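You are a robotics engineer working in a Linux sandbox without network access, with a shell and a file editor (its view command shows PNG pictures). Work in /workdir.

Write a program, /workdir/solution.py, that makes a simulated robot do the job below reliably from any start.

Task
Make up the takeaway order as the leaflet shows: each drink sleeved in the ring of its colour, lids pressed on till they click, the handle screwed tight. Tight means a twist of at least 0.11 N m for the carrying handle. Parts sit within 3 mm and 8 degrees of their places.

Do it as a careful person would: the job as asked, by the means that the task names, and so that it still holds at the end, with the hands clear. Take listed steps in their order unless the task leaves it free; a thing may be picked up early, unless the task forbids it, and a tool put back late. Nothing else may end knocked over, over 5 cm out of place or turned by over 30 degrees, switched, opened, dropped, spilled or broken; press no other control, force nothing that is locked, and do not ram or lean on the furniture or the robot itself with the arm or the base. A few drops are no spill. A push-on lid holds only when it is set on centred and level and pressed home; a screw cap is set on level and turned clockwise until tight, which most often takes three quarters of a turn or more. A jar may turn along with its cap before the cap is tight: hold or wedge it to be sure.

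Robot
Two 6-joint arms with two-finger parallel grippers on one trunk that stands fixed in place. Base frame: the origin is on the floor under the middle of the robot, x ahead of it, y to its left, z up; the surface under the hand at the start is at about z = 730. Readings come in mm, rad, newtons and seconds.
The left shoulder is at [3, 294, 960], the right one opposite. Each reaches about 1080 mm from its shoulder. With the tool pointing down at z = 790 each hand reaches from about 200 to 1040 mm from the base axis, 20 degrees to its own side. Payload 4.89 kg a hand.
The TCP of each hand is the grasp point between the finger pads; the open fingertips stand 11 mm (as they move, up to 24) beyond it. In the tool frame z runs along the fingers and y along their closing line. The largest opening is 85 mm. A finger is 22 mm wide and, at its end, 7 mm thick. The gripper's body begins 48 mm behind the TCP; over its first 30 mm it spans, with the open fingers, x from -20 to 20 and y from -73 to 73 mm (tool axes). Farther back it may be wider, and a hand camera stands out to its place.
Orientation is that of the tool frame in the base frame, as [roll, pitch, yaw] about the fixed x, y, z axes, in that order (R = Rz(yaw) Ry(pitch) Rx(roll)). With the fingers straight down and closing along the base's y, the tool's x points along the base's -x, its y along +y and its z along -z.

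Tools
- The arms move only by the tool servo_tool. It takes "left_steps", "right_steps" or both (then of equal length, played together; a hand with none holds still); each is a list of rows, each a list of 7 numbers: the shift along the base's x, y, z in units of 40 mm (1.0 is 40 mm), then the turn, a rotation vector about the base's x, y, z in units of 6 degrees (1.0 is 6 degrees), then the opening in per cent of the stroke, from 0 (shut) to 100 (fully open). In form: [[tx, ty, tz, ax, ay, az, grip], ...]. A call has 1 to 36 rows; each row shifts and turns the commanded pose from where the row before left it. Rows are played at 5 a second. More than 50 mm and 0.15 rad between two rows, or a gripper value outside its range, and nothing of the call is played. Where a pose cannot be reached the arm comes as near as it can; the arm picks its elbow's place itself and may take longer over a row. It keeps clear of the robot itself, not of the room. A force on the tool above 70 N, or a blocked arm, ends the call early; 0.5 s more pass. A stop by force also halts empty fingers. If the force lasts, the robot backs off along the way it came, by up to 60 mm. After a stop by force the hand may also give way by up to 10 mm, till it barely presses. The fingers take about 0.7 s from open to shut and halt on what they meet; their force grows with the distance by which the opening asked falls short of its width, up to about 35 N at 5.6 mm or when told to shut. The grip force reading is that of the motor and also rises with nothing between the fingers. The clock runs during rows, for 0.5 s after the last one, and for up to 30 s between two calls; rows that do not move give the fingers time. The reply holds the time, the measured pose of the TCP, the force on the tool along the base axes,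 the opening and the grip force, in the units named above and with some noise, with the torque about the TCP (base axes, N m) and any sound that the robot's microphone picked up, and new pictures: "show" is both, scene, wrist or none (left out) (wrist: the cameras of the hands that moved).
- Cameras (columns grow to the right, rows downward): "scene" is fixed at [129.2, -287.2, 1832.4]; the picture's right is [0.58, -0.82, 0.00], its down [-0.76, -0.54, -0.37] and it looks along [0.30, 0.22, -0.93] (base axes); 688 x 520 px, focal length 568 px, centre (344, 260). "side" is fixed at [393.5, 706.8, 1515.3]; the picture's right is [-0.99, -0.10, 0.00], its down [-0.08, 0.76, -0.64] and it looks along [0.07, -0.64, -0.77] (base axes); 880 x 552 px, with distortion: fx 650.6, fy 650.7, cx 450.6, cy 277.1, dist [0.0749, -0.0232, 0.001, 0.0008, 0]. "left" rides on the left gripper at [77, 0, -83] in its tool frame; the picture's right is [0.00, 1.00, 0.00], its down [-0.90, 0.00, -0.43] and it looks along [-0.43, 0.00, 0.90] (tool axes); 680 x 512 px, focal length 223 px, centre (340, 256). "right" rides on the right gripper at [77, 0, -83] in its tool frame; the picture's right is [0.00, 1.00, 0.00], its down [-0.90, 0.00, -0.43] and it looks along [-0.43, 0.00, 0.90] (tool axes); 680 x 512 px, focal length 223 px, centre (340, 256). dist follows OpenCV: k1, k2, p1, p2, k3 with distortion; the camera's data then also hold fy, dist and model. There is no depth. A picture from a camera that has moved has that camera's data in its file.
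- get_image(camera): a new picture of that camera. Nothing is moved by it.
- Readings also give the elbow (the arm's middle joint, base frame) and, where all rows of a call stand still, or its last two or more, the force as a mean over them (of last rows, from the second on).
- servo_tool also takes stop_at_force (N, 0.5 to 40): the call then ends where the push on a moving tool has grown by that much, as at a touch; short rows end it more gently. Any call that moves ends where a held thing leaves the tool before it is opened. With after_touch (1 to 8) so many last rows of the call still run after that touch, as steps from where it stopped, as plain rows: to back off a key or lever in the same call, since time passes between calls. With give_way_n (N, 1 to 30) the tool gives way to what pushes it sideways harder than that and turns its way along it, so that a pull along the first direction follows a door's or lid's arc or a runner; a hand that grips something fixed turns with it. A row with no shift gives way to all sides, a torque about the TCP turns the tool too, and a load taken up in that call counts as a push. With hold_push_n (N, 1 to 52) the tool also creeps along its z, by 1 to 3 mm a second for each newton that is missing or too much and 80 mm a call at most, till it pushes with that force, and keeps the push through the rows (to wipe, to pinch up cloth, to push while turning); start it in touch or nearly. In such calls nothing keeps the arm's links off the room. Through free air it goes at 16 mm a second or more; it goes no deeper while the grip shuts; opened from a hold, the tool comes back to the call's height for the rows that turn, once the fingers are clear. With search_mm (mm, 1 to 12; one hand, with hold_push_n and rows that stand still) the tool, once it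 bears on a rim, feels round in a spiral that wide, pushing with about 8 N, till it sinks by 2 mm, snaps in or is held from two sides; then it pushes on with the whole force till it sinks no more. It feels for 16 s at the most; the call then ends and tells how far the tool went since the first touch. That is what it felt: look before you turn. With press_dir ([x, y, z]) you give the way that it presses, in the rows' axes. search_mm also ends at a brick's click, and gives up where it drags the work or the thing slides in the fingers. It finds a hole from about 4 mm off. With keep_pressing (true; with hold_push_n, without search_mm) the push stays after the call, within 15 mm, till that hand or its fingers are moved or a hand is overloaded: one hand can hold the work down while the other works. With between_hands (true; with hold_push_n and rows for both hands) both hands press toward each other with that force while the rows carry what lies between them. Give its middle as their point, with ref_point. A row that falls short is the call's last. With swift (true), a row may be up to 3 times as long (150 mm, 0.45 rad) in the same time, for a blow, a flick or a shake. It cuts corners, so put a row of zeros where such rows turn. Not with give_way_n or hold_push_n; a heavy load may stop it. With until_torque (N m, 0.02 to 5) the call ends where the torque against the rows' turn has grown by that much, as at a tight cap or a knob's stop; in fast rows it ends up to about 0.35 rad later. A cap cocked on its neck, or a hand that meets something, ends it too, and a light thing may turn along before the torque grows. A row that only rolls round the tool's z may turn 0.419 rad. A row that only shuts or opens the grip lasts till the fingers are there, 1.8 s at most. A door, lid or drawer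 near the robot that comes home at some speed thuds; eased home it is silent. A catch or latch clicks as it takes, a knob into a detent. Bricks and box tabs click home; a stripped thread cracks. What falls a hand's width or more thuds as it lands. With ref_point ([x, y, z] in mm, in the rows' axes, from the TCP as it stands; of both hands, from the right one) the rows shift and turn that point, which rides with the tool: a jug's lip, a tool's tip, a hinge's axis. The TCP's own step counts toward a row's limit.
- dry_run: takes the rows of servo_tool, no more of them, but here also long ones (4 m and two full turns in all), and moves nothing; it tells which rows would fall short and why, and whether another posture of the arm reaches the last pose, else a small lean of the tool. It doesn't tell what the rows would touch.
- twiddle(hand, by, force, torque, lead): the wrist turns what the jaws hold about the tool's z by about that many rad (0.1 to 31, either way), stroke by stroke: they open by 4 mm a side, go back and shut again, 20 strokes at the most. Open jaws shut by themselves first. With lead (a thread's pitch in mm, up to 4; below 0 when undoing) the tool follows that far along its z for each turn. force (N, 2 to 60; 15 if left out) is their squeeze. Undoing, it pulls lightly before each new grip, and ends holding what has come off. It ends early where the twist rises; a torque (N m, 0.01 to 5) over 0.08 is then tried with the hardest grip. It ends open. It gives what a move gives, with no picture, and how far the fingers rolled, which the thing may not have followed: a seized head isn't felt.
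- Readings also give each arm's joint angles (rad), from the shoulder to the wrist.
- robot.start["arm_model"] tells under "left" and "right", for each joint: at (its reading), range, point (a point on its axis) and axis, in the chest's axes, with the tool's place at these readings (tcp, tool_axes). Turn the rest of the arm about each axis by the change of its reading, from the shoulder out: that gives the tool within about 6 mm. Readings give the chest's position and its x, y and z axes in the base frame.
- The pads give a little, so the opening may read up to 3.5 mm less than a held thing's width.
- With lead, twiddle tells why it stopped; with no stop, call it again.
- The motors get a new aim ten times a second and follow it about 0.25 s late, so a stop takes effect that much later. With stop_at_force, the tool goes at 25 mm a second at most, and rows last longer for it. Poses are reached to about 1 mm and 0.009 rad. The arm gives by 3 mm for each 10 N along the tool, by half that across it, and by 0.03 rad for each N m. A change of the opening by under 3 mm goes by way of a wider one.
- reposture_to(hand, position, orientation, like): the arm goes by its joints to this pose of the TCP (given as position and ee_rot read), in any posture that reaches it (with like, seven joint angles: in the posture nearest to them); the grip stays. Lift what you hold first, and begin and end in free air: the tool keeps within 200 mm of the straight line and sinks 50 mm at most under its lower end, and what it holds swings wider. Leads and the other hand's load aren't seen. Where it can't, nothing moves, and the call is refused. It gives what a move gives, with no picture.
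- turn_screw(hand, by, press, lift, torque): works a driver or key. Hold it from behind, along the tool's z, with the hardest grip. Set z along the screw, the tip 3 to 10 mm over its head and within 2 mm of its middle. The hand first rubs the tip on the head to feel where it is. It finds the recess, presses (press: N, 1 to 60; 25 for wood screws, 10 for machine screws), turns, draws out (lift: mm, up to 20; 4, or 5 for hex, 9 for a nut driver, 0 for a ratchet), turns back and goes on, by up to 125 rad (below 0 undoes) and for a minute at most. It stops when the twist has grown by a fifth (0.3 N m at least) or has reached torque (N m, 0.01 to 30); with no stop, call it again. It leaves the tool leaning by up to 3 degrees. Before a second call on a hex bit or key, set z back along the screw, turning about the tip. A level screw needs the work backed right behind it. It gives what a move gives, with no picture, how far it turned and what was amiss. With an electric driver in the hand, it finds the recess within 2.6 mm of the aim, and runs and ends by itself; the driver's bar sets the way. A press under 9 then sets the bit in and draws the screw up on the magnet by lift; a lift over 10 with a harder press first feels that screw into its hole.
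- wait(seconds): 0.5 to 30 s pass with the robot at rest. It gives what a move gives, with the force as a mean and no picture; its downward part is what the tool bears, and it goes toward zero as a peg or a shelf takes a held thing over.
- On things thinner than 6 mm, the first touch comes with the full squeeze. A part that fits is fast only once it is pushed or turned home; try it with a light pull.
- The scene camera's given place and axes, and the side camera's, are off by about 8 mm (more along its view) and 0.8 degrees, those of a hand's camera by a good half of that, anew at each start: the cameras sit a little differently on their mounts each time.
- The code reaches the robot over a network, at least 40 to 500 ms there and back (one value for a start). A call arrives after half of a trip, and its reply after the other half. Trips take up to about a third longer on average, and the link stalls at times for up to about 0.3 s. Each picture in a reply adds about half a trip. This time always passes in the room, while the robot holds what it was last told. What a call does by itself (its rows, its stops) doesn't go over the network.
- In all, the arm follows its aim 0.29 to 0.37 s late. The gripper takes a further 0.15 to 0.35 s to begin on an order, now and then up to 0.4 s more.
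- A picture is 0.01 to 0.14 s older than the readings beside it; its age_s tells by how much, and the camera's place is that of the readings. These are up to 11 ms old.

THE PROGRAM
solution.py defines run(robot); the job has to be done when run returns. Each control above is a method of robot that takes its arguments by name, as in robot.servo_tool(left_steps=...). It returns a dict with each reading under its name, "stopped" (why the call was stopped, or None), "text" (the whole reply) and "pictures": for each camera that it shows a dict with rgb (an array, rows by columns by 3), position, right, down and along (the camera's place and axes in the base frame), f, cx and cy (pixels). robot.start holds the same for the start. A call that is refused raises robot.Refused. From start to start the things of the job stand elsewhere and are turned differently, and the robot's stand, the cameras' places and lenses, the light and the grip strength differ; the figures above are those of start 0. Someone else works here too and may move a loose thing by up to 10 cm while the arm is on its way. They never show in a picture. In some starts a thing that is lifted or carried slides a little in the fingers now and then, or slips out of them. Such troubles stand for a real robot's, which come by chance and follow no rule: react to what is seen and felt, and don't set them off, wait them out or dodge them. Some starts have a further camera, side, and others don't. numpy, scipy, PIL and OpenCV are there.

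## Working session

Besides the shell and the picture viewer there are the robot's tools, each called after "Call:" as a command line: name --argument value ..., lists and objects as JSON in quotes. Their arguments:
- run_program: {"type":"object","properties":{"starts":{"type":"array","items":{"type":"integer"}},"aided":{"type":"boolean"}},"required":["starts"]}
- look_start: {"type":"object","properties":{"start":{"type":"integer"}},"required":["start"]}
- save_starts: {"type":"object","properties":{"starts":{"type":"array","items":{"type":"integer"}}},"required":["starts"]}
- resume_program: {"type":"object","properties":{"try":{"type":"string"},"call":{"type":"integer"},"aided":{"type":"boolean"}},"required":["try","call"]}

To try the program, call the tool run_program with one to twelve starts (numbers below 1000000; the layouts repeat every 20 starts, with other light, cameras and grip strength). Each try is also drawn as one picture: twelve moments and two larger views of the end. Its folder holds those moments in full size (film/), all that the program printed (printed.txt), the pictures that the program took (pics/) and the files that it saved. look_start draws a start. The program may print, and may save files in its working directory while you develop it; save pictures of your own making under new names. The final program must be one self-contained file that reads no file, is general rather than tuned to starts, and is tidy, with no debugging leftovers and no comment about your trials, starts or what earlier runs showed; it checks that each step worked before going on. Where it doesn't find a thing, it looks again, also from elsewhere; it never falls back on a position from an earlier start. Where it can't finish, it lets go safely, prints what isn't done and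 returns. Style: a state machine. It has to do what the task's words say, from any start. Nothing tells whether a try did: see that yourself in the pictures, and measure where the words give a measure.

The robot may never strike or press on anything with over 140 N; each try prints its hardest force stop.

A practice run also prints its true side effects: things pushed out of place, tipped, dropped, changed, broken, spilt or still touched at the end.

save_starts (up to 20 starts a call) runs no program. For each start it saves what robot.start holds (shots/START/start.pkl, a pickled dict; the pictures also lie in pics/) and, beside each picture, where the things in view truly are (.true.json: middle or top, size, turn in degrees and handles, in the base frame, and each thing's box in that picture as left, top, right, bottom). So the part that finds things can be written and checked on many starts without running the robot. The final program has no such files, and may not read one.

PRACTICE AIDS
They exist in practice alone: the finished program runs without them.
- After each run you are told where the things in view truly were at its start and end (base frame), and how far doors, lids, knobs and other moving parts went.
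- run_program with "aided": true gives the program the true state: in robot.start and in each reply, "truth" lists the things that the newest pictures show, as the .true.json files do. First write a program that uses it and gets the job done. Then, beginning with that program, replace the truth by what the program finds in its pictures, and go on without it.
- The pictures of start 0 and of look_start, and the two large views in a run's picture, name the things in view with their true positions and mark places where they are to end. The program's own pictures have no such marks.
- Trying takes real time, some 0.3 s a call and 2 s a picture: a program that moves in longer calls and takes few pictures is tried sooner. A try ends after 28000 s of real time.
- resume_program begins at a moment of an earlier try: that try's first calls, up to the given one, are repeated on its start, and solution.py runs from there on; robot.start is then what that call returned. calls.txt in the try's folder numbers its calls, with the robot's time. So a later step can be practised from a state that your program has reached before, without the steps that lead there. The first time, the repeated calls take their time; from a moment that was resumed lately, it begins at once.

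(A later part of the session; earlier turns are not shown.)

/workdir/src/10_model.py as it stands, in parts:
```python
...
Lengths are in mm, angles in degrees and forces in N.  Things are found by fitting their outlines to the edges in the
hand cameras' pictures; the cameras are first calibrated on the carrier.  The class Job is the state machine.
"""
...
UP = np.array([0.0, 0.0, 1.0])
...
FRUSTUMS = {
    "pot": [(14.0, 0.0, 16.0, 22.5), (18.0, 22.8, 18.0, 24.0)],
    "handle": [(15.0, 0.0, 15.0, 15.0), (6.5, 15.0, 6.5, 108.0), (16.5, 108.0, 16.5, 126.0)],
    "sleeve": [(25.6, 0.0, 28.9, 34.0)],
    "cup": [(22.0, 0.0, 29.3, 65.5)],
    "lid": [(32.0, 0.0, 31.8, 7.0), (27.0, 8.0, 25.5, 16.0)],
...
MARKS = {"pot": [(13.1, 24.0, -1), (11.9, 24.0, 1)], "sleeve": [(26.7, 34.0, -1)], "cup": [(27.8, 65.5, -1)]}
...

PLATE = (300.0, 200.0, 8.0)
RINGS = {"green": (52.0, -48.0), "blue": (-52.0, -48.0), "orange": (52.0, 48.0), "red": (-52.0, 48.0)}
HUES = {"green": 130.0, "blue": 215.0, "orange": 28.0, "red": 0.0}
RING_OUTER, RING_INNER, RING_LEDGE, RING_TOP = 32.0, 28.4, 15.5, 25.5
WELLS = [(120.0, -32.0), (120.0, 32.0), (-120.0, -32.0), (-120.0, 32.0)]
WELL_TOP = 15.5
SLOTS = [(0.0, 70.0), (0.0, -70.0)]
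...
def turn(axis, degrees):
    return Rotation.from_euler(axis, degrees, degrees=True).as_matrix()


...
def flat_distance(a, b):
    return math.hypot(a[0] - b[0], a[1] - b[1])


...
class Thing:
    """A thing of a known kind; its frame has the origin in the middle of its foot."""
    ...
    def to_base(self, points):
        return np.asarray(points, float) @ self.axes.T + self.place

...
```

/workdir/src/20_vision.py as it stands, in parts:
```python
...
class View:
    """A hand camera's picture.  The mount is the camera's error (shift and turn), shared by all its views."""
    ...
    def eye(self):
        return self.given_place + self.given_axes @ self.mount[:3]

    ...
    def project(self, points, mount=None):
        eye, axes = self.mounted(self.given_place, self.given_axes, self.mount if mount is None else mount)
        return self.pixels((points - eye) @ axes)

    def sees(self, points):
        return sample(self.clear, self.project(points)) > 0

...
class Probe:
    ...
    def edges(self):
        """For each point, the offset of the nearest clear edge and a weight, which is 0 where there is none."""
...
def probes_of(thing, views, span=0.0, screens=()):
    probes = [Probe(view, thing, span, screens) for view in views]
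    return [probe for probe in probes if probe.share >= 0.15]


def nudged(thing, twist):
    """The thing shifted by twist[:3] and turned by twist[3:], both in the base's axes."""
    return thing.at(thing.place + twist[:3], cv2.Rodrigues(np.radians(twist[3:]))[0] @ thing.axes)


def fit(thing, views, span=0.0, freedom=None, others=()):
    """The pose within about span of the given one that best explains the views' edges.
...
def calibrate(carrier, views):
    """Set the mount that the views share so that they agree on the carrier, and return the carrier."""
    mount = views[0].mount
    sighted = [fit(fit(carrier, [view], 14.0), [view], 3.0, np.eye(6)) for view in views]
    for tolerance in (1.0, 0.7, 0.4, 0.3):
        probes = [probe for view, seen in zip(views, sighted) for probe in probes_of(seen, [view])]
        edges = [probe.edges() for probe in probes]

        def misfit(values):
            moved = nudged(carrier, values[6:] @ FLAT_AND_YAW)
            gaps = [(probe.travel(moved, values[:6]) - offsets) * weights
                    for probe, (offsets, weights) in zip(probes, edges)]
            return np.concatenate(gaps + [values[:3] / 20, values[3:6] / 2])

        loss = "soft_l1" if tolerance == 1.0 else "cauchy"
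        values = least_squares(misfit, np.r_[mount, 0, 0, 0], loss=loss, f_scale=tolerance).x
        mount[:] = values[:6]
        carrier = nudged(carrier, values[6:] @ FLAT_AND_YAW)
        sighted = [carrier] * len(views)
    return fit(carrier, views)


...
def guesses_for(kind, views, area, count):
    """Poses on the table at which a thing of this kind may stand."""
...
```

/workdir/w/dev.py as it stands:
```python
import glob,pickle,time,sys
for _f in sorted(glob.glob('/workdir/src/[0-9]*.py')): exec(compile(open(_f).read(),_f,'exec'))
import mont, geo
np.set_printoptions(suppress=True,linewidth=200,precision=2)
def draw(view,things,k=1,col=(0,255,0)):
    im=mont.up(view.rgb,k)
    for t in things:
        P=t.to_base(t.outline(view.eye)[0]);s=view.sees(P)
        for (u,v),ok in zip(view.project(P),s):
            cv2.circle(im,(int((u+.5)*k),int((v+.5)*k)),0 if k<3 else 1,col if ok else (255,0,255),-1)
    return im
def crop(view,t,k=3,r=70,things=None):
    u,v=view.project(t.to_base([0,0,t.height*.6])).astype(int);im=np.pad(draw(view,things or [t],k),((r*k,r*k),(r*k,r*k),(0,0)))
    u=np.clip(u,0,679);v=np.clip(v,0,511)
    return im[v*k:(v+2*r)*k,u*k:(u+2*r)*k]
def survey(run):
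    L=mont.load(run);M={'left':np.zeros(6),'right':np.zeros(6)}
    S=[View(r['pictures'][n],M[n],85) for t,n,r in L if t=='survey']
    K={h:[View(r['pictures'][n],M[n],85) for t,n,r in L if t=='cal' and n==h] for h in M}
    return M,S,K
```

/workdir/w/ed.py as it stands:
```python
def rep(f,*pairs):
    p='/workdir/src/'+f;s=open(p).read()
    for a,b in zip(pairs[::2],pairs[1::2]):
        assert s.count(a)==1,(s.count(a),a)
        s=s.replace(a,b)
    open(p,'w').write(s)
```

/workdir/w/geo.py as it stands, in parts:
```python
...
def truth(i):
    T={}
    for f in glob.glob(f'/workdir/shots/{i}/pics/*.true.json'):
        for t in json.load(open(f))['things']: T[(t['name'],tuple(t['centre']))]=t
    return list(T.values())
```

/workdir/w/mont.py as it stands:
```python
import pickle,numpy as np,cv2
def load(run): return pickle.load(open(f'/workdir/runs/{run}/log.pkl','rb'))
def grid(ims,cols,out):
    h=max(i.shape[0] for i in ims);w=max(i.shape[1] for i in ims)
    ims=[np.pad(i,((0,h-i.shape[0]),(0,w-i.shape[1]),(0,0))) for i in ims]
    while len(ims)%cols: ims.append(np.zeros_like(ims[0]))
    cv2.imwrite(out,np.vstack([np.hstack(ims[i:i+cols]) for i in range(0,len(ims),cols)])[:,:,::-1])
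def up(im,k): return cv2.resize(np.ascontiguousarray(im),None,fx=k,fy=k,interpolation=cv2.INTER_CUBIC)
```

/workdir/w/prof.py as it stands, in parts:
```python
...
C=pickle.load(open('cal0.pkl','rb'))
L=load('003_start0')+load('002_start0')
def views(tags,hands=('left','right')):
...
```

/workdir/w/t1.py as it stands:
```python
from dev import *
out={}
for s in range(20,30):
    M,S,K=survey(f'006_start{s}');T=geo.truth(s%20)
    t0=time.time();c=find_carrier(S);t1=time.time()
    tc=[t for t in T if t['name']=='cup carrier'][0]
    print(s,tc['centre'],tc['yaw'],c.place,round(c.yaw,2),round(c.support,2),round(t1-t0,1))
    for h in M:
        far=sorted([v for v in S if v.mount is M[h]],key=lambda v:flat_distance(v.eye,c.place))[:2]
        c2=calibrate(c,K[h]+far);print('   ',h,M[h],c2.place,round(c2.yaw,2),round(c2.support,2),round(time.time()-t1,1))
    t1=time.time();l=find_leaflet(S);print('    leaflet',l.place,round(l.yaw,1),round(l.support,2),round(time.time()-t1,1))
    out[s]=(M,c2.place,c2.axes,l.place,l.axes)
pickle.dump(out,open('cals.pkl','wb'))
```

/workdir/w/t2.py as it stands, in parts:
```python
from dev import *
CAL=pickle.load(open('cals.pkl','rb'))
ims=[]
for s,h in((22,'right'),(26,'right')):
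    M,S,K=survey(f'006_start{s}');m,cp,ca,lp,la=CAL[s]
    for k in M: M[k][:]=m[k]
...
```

View /workdir/w/a.png

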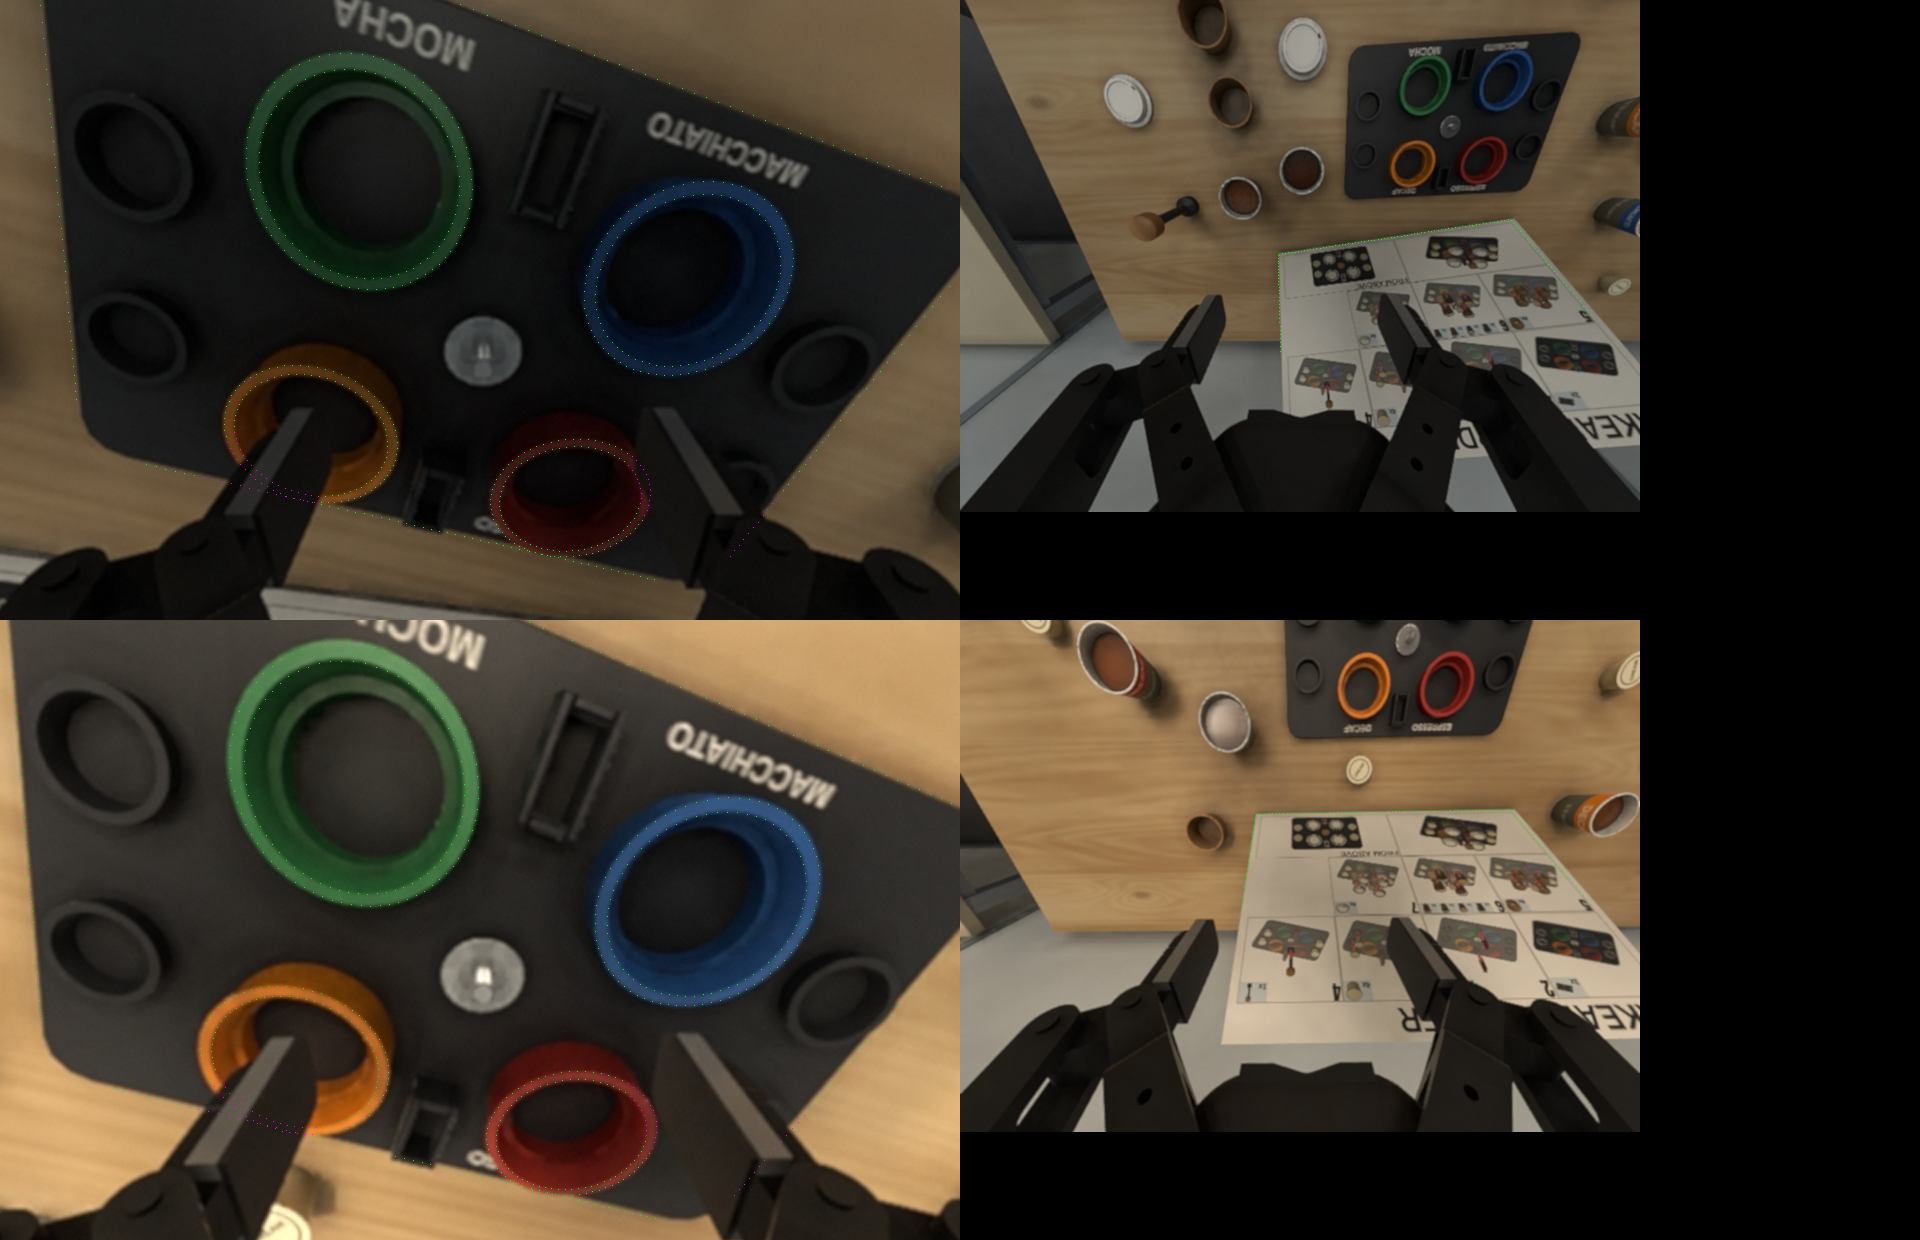

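```bash
cd /workdir/w; cat > t3.py <<'E'
from dev import *
CAL=pickle.load(open('cals.pkl','rb'))
res=[]
for s in range(20,30):
    M,S,K=survey(f'006_start{s}');m,cp,ca,lp,la=CAL[s]
    for h in M:
        M[h][:]=m[h];c=Thing('carrier',cp,ca)
        far=sorted([v for v in S if v.mount is M[h]],key=lambda v:flat_distance(v.eye,c.place))[:2]
        for k in range(2): c=calibrate(c,K[h]+far)
        P=probes_of(c,K[h]+far);E=[p.edges() for p in P]
        def f(x):
            t=nudged(c,x[6:9]@FLAT_AND_YAW);out=[]
            for p,(o,w) in zip(P,E):
                X=p.own.copy();ring=X[:,2]>20;top=abs(X[:,2]-PLATE[2])<.1
                X[ring,2]+=x[9];X[top,2]+=x[10]
                cen=np.sign(X[:,:2])*[52,48];d=X[:,:2]-cen;r=np.linalg.norm(d,axis=1)
                X[:,:2]+=d/r[:,None]*(ring*np.where(r>30,x[11],x[12]))[:,None]
                X[:,0]+=np.sign(X[:,0])*(abs(X[:,0])>149)*x[13];X[:,1]+=np.sign(X[:,1])*(abs(X[:,1])>99)*x[13]
                out.append((((p.view.project(t.to_base(X),x[:6])-p.pixels)*p.normals).sum(1)-o)*w)
            return out
        r=least_squares(lambda x:np.concatenate(f(x)),np.r_[M[h],np.zeros(8)],loss='cauchy',f_scale=.3)
        print(s,h[0],M[h]-m[h],r.x[9:],np.array([np.median(abs(a)) for a in f(r.x)]),c.place[:2],round(c.yaw,2));res.append(r.x)
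print(np.median(res,0))
E
python3 t3.py; cat > t4.py <<'E'
from dev import *
CAL=pickle.load(open('cals.pkl','rb'))
for s in range(20,30):
    M,S,K=survey(f'006_start{s}');m,cp,ca,lp,la=CAL[s];T=geo.truth(s%20)
    for h in M: M[h][:]=m[h]
    t0=time.time()
    for kind,n in(('cup',4),('sleeve',4),('lid',4),('pot',4),('handle',1),('biscuit',2)):
        F=[]
        for G in guesses_for(kind,S,AREA,n+6):
            V=sorted(S,key=lambda v:flat_distance(v.eye+[80,0,0],G[0].place))[:6]
            F.append(max((fit(g,V,4.) for g in G),key=lambda t:t.support))
        F.sort(key=lambda t:-t.support)
        def lab(t):
            d,x=min((flat_distance(t.place,x['centre']),x['name']) for x in T)
            return f'{t.support:.2f}'+(f'({d:.1f})' if d<8 and x.endswith(kind) else f'<{x.split()[-1][:3]}>' if d<30 else '')
        print(s,kind,' '.join(lab(t) for t in F[:n+2]),end=' |')
    print(round(time.time()-t0))
E
python3 t4.py
```

```text
20 l [ 0.  0. -0. -0. -0. -0.] [-0.06 -1.46  0.06 -0.04 -0.17] [0.1  0.1  0.12 0.13 0.1 ] [605.68 -57.29] -93.11
20 r [ 0. -0.  0. -0. -0.  0.] [-0.36 -1.87  0.15 -0.11 -0.19] [0.11 0.09 0.1  0.11 0.09] [605.87 -57.32] -93.06
21 l [-0.  0. -0.  0.  0. -0.] [12.92 11.33  0.09 -0.07 -0.11] [0.09 0.11 0.13 0.13 0.1 ] [660.6  25.3] -90.84
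21 r [ 0.03  0.02 -0.01  0.01 -0.01  0.01] [-1.37 -2.97  0.15 -0.13 -0.21] [0.13 0.11 0.12 0.14 0.11] [660.59  25.38] -90.87
22 l [-0.01  0.   -0.    0.    0.   -0.  ] [-0.47 -2.2   0.2  -0.13 -0.09] [0.11 0.1  0.12 0.11 0.24] [744.07  69.02] -87.34
22 r [ 0.06  0.05 -0.07  0.02 -0.02  0.02] [-2.8  -4.42  0.25 -0.21 -0.27] [0.14 0.13 0.12 0.16 0.24] [744.    69.29] -87.77
23 l [ 0. -0. -0. -0. -0.  0.] [-1.87 -3.58  0.17 -0.12 -0.05] [0.15 0.17 0.2  0.11 0.21] [556.09  33.34] -93.03
23 r [ 0.  0.  0.  0. -0.  0.] [-0.64 -2.06  0.11 -0.07 -0.22] [0.13 0.1  0.16 0.1  0.16] [556.22  33.33] -93.09
24 l [ 0.  0.  0.  0. -0.  0.] [ 5.12  3.46  0.24 -0.18 -0.15] [0.13 0.13 0.2  0.19 0.15] [635.22  10.11] -86.85
24 r [ 0.01  0.01  0.    0.   -0.01  0.  ] [ 4.27  2.71  0.29 -0.23 -0.32] [0.15 0.14 0.13 0.21 0.17] [635.21   9.84] -86.97
25 l [-0.  0.  0.  0.  0. -0.] [ 0.85 -0.34  0.08 -0.03 -0.31] [0.18 0.17 0.15 0.11 0.14] [595.62  79.42] -90.02
25 r [ 0.  0. -0.  0. -0.  0.] [-1.25 -2.57  0.06 -0.04 -0.26] [0.12 0.09 0.12 0.11 0.08] [595.67  79.81] -89.99
26 l [ 0.02 -0.01  0.03 -0.   -0.01  0.  ] [ 1.88  0.37  0.03  0.   -0.07] [0.09 0.09 0.11 0.11 0.14] [633.67 -17.33] -89.53
26 r [-1.01 -0.33  0.76 -0.15  0.4  -0.18] [ 0.01 -1.59  0.27 -0.21 -0.29] [0.12 0.12 0.13 0.21 0.18] [633.63 -17.09] -89.46
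27 l [ 0.01 -0.01  0.   -0.   -0.    0.  ] [-0.27 -2.1   0.26 -0.19 -0.03] [0.13 0.13 0.12 0.17 0.29] [712.62 -46.46] -99.69
27 r [-0. -0.  0. -0.  0. -0.] [-6.65 -8.08  0.1  -0.06 -0.23] [0.1  0.1  0.11 0.09 0.14] [712.44 -46.48] -99.6
28 l [ 0.  0.  0.  0. -0.  0.] [-1.8  -3.33  0.05 -0.03 -0.1 ] [0.11 0.12 0.14 0.1  0.15] [574.12  37.38] -87.72
28 r [-0. -0.  0. -0.  0. -0.] [-2.37 -3.9   0.12 -0.09 -0.19] [0.1  0.1  0.12 0.1  0.15] [574.26  37.47] -87.68
29 l [-0.  0. -0.  0.  0. -0.] [ 1.1  -0.72  0.15 -0.1   0.07] [0.13 0.16 0.19 0.1  0.16] [694.85  30.65] -90.07
29 r [ 0.7   0.46 -0.29  0.16 -0.26  0.13] [-6.77 -8.5   0.28 -0.23 -0.21] [0.14 0.13 0.14 0.16 0.21] [694.75  30.54] -90.11
[-1.45  0.72  2.42 -0.06  0.01 -0.05 -0.04 -0.    0.01 -0.41 -2.08  0.15 -0.1  -0.19]
20 cup 0.85(1.0) 0.83(0.9) 0.78(0.5) 0.76(0.5) 0.36 0.32<sle> |20 sleeve 0.82(1.1) 0.81(0.1) 0.77(0.4) 0.69(0.5) 0.57 0.54 |20 lid 0.92 0.89 0.89 0.86(0.3) 0.65 0.64 |20 pot 0.77(0.9) 0.74(0.5) 0.73(0.6) 0.63(0.3) 0.38<bis> 0.32 |20 handle 0.57 0.25 0.24 |20 biscuit 0.83(0.9) 0.77(1.2) 0.47<cup> 0.41 |8
21 cup 0.87(0.5) 0.81(0.4) 0.79(0.6) 0.72(1.0) 0.29 0.20 |21 sleeve 0.80(0.5) 0.80(0.8) 0.80(0.6) 0.76(1.1) 0.58 0.57 |21 lid 0.90 0.89(0.5) 0.87 0.86 0.63 0.62 |21 pot 0.82(0.3) 0.78(0.7) 0.77(0.3) 0.71(0.6) 0.39 0.38 |21 handle 0.64 0.37 0.29 |21 biscuit 0.83(0.7) 0.76(0.7) 0.41<cup> 0.39 |8
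22 cup 0.74(1.7) 0.70(1.4) 0.65(2.1) 0.64(1.3) 0.34 0.32 |22 sleeve 0.70(1.2) 0.69(0.6) 0.66(0.3) 0.66(0.7) 0.52 0.51 |22 lid 0.86 0.85 0.81 0.78(0.8) 0.63 0.58 |22 pot 0.77(0.8) 0.76(0.1) 0.76(1.6) 0.68(0.8) 0.40 0.37 |22 handle 0.69 0.27 0.23 |22 biscuit 0.74(0.2) 0.64(0.7) 0.41<cup> 0.40<cup> |8
23 cup 0.82(0.6) 0.78(1.0) 0.77(0.7) 0.71(1.3) 0.26 0.23<sle> |23 sleeve 0.81(0.6) 0.78(1.3) 0.75(0.4) 0.74(0.7) 0.57 0.55 |23 lid 0.91 0.89 0.81 0.80(0.4) 0.64 0.61 |23 pot 0.80(0.6) 0.78(0.3) 0.73(0.6) 0.62(0.5) 0.44<bis> 0.36 |23 handle 0.58 0.26 0.22 |23 biscuit 0.72(1.0) 0.70(0.5) 0.42 0.39<cup> |8
24 cup 0.68(1.6) 0.63(1.6) 0.55(0.4) 0.51(2.3) 0.24<lid> 0.19 |24 sleeve 0.73(0.4) 0.68(0.3) 0.63(1.7) 0.62(1.4) 0.57 0.51 |24 lid 0.85 0.83(0.6) 0.81 0.75 0.57 0.55 |24 pot 0.74(0.1) 0.71(0.3) 0.70(1.5) 0.69(1.5) 0.31 0.31 |24 handle 0.54 0.29 0.26 |24 biscuit 0.71(1.2) 0.70(0.5) 0.40<cup> 0.35<cup> |7
25 cup 0.84(0.6) 0.83(1.9) 0.81(1.0) 0.79(0.7) 0.35 0.26 |25 sleeve 0.84(0.6) 0.84(1.3) 0.81(0.7) 0.78(0.5) 0.61 0.58 |25 lid 0.90 0.88 0.80(1.6) 0.79 0.69 0.63 |25 pot 0.80(1.7) 0.77(0.7) 0.73(1.0) 0.71(0.3) 0.41<bis> 0.41<bis> |25 handle 0.27 0.26 0.24 |25 biscuit 0.89(0.6) 0.78(0.4) 0.40<cup> 0.35<cup> |8
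26 cup 0.83(0.3) 0.81(1.1) 0.59(0.6) 0.56(1.7) 0.28 0.19 |26 sleeve 0.83(0.7) 0.79(0.3) 0.64(2.0) 0.60(1.0) 0.56 0.56 |26 lid 0.89 0.89(0.8) 0.86 0.81 0.65 0.64 |26 pot 0.81(0.5) 0.76(0.3) 0.73(0.4) 0.66(2.1) 0.32 0.31 |26 handle 0.61 0.28 0.23 |26 biscuit 0.70(0.2) 0.67(0.8) 0.49<cup> 0.36<cup> |8
27 cup 0.89(0.9) 0.80(1.0) 0.61(1.7) 0.60(1.8) 0.27 0.25 |27 sleeve 0.84(1.5) 0.76(1.5) 0.70(1.3) 0.70(1.4) 0.55 0.55 |27 lid 0.87 0.87 0.85(0.5) 0.76 0.61 0.60 |27 pot 0.79(0.7) 0.78(1.5) 0.73(0.9) 0.71(0.9) 0.39 0.33 |27 handle 0.63 0.33 0.25 |27 biscuit 0.67(0.7) 0.66(0.8) 0.43<cup> 0.42<cup> |8
28 cup 0.84(0.6) 0.74(0.8) 0.73(0.3) 0.72(1.2) 0.32 0.27 |28 sleeve 0.84(0.6) 0.82(0.6) 0.77(0.8) 0.74(0.6) 0.57 0.56 |28 lid 0.81(0.8) 0.80 0.80 0.79 0.66 0.65 |28 pot 0.76(0.5) 0.68(0.7) 0.62(1.0) 0.58(0.5) 0.38<bis> 0.36<bis> |28 handle 0.29 0.29 0.27 |28 biscuit 0.83(1.0) 0.82(1.1) 0.41 0.40<cup> |8
29 cup 0.75(1.6) 0.68(2.6) 0.59(1.6) 0.57(2.0) 0.30 0.29 |29 sleeve 0.80(0.3) 0.79(0.3) 0.68(0.7) 0.62(0.9) 0.55 0.54 |29 lid 0.92(0.3) 0.85 0.84 0.83 0.61 0.60 |29 pot 0.77(0.2) 0.77(0.4) 0.74(0.7) 0.72(0.7) 0.36 0.32 |29 handle 0.63 0.37 0.27 |29 biscuit 0.71(0.6) 0.65(0.7) 0.42 0.41<sle> |8
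```

```bash
cd /workdir/w; python3 - <<'E'
from ed import rep
rep('10_model.py',"PLATE = (300.0, 200.0, 8.0)","PLATE = (299.7, 199.7, 6.0)","32.0, 28.4, 15.5, 25.5","32.1, 28.3, 15.0, 25.0","WELL_TOP = 15.5","WELL_TOP = 15.0")
rep('20_vision.py',"for tolerance in (1.0, 0.7, 0.4, 0.3):","for tolerance in (1.0, 1.0, 1.0, 0.7, 0.7, 0.5, 0.4, 0.3, 0.3):")
E
python3 t1.py >/dev/null; cat > t5.py <<'E'
from dev import *
L=mont.load('003_start0')+mont.load('002_start0');L5=mont.load('005_start0')
M={'left':np.zeros(6),'right':np.zeros(6)}
for h in M:
    V=[View(r['pictures'][n],M[n],85) for t,n,r in L if n==h and t=='carrier']
    c=calibrate(Thing('carrier',[606,-57,730],turn('z',-93)),V);print(h,M[h],c.place,c.yaw,c.support)
pickle.dump(M,open('m0.pkl','wb'))
W={'pot':56,'sleeve':78,'cup':79,'lid':84,'bisc':30,'handle':49}
V=[View(r['pictures'][n],M[n],85) for t,n,r in L if t not in('grip','own','leaf')]+[View(r['pictures'][n],M[n],W[t.split('_')[0]]) for t,n,r in L5 if t.endswith(('_pre','_at'))]
def shape(kind,things,VV):
    knots=sorted({(f[0],f[1]) for f in FRUSTUMS[kind]}|{(f[2],f[3]) for f in FRUSTUMS[kind]}|{m[:2] for m in MARKS.get(kind,[])},key=lambda k:k[::-1])
    Js=[];O=[];Ws=[]
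    for i,(t,V) in enumerate(zip(things,VV)):
        for p in probes_of(t,V):
            o,w=p.edges();X=p.own;r=np.hypot(X[:,0],X[:,1]);B=np.zeros((len(X),len(knots)))
            for r0,z0,r1,z1 in FRUSTUMS[kind]:
                s=(X[:,2]-z0)/(z1-z0);on=(s>-1e-6)&(s<1+1e-6)&(abs(r-r0-s*(r1-r0))<1e-3)
                B[on,knots.index((r0,z0))]=1-s[on];B[on,knots.index((r1,z1))]=s[on]
            for m in MARKS.get(kind,[]): B[(abs(r-m[0])<1e-3)&(abs(X[:,2]-m[1])<1e-3),knots.index(m[:2])]=1
            def sl(D): return ((p.view.project(t.to_base(X+.1*D))-p.pixels)*p.normals).sum(1)/.1
            J=np.zeros((len(X),2*len(things)));J[:,2*i]=sl(np.eye(3)[0]);J[:,2*i+1]=sl(np.eye(3)[1])
            Js.append(np.c_[B*sl(X*[1,1,0]/r[:,None])[:,None],B*sl(UP)[:,None],J]);O.append(o);Ws.append(w)
    J=np.vstack(Js);o=np.concatenate(O);w=np.concatenate(Ws);x=np.zeros(J.shape[1])
    for tol in(2,1.5,1,1,.7,.5,.5):
        ww=w/(1+((o-J@x)/tol)**2);x=np.linalg.solve(J.T*ww@J+.5*np.eye(len(x)),J.T*ww@o)
    n=len(knots)
    for k,kn in enumerate(knots):
        on=abs(J[:,k])>0
        print('  ',kind,kn,'->',round(kn[0]+x[k],2),round(kn[1]+x[n+k],2),'n',on.sum(),'inl',np.mean((abs(o-J@x)<.7)[on]*(w[on]>0)).round(2),'w',w[on].mean().round(2))
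ims=[]
for kind,P in(('cup',[(686,146),(398,266),(647,-270)]),('sleeve',[(486,197),(388,-316),(567,-381)]),('lid',[(464,357)]),('pot',[(402,31),(421,-216),(462,-426)]),('handle',[(476,-346)])):
    TT=[];VV=[]
    for x,y in P:
        t=Thing(kind,[x,y,730]);U=sorted([v for v in V if np.linalg.norm(v.eye-t.place)<300 and v.sees(t.place[None]+t.height*.6*UP)[0]],key=lambda v:np.linalg.norm(v.eye-t.place))
        t=fit(t,U,8);TT.append(t);VV.append(U);print(kind,len(U),t.place,round(t.support,2))
    shape(kind,TT,VV)
    ims+=[crop(v,TT[0],2,80) for v in VV[0][:3 if kind!='handle' else 3]]
mont.grid(ims[0::3]+ims[1::3]+ims[2::3],5,'a.png')
E
python3 t5.py
```

```text
left [-1.26 -2.23  6.35  0.07  0.31 -0.06] [606.42 -56.74 730.  ] -92.98015376823646 0.9468065598955772
right [-2.61 -1.8   3.99 -0.44  0.35 -0.13] [606.32 -56.91 730.  ] -93.15898705500237 0.9473455421801543
cup 7 [686.33 146.68 730.  ] 0.71
cup 9 [398.17 266.83 730.  ] 0.65
cup 2 [ 647.83 -269.84  730.  ] 0.63
   cup (22.0, 0.0) -> 20.99 -0.7 n 949 inl 0.55 w 0.7
   cup (27.8, 65.5) -> 27.82 65.62 n 878 inl 0.71 w 0.85
   cup (29.3, 65.5) -> 29.49 65.61 n 1518 inl 0.59 w 0.79
sleeve 12 [486.03 197.96 730.  ] 0.77
sleeve 4 [ 388.05 -315.12  730.  ] 0.88
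sleeve 3 [ 567.56 -379.83  730.  ] 0.56
   sleeve (25.6, 0.0) -> 25.06 0.21 n 595 inl 0.59 w 0.7
   sleeve (26.7, 34.0) -> 26.47 34.16 n 987 inl 0.8 w 0.81
   sleeve (28.9, 34.0) -> 29.02 33.96 n 1298 inl 0.69 w 0.66
lid 14 [464.12 357.5  730.  ] 0.74
   lid (32.0, 0.0) -> 31.55 -0.24 n 426 inl 0.61 w 0.63
   lid (31.8, 7.0) -> 31.51 6.35 n 743 inl 0.74 w 0.8
   lid (27.0, 8.0) -> 26.78 7.3 n 462 inl 0.62 w 0.64
   lid (25.5, 16.0) -> 25.33 15.93 n 797 inl 0.75 w 0.77
pot 13 [401.8  31.9 730. ] 0.45
pot 10 [ 421.57 -215.98  730.  ] 0.51
pot 5 [ 461.94 -425.05  730.  ] 0.62
   pot (14.0, 0.0) -> 13.22 0.31 n 712 inl 0.56 w 0.59
   pot (16.0, 22.5) -> 15.68 22.53 n 191 inl 0.54 w 0.61
   pot (18.0, 22.8) -> 18.05 24.04 n 645 inl 0.82 w 0.84
   pot (11.9, 24.0) -> 12.79 24.29 n 1135 inl 0.82 w 0.78
   pot (13.1, 24.0) -> 14.44 24.35 n 1191 inl 0.77 w 0.75
   pot (18.0, 24.0) -> 18.04 24.13 n 1400 inl 0.85 w 0.85
handle 5 [ 475.82 -346.43  730.  ] 0.44
   handle (15.0, 0.0) -> 16.36 1.09 n 150 inl 1.0 w 0.86
   handle (6.5, 15.0) -> 6.48 15.61 n 259 inl 0.49 w 0.57
   handle (15.0, 15.0) -> 16.44 14.92 n 227 inl 0.9 w 0.79
   handle (6.5, 108.0) -> 6.54 108.0 n 190 inl 0.65 w 0.73
   handle (16.5, 108.0) -> 16.42 109.67 n 161 inl 0.7 w 0.63
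   handle (16.5, 126.0) -> 16.71 127.09 n 300 inl 0.57 w 0.57
```

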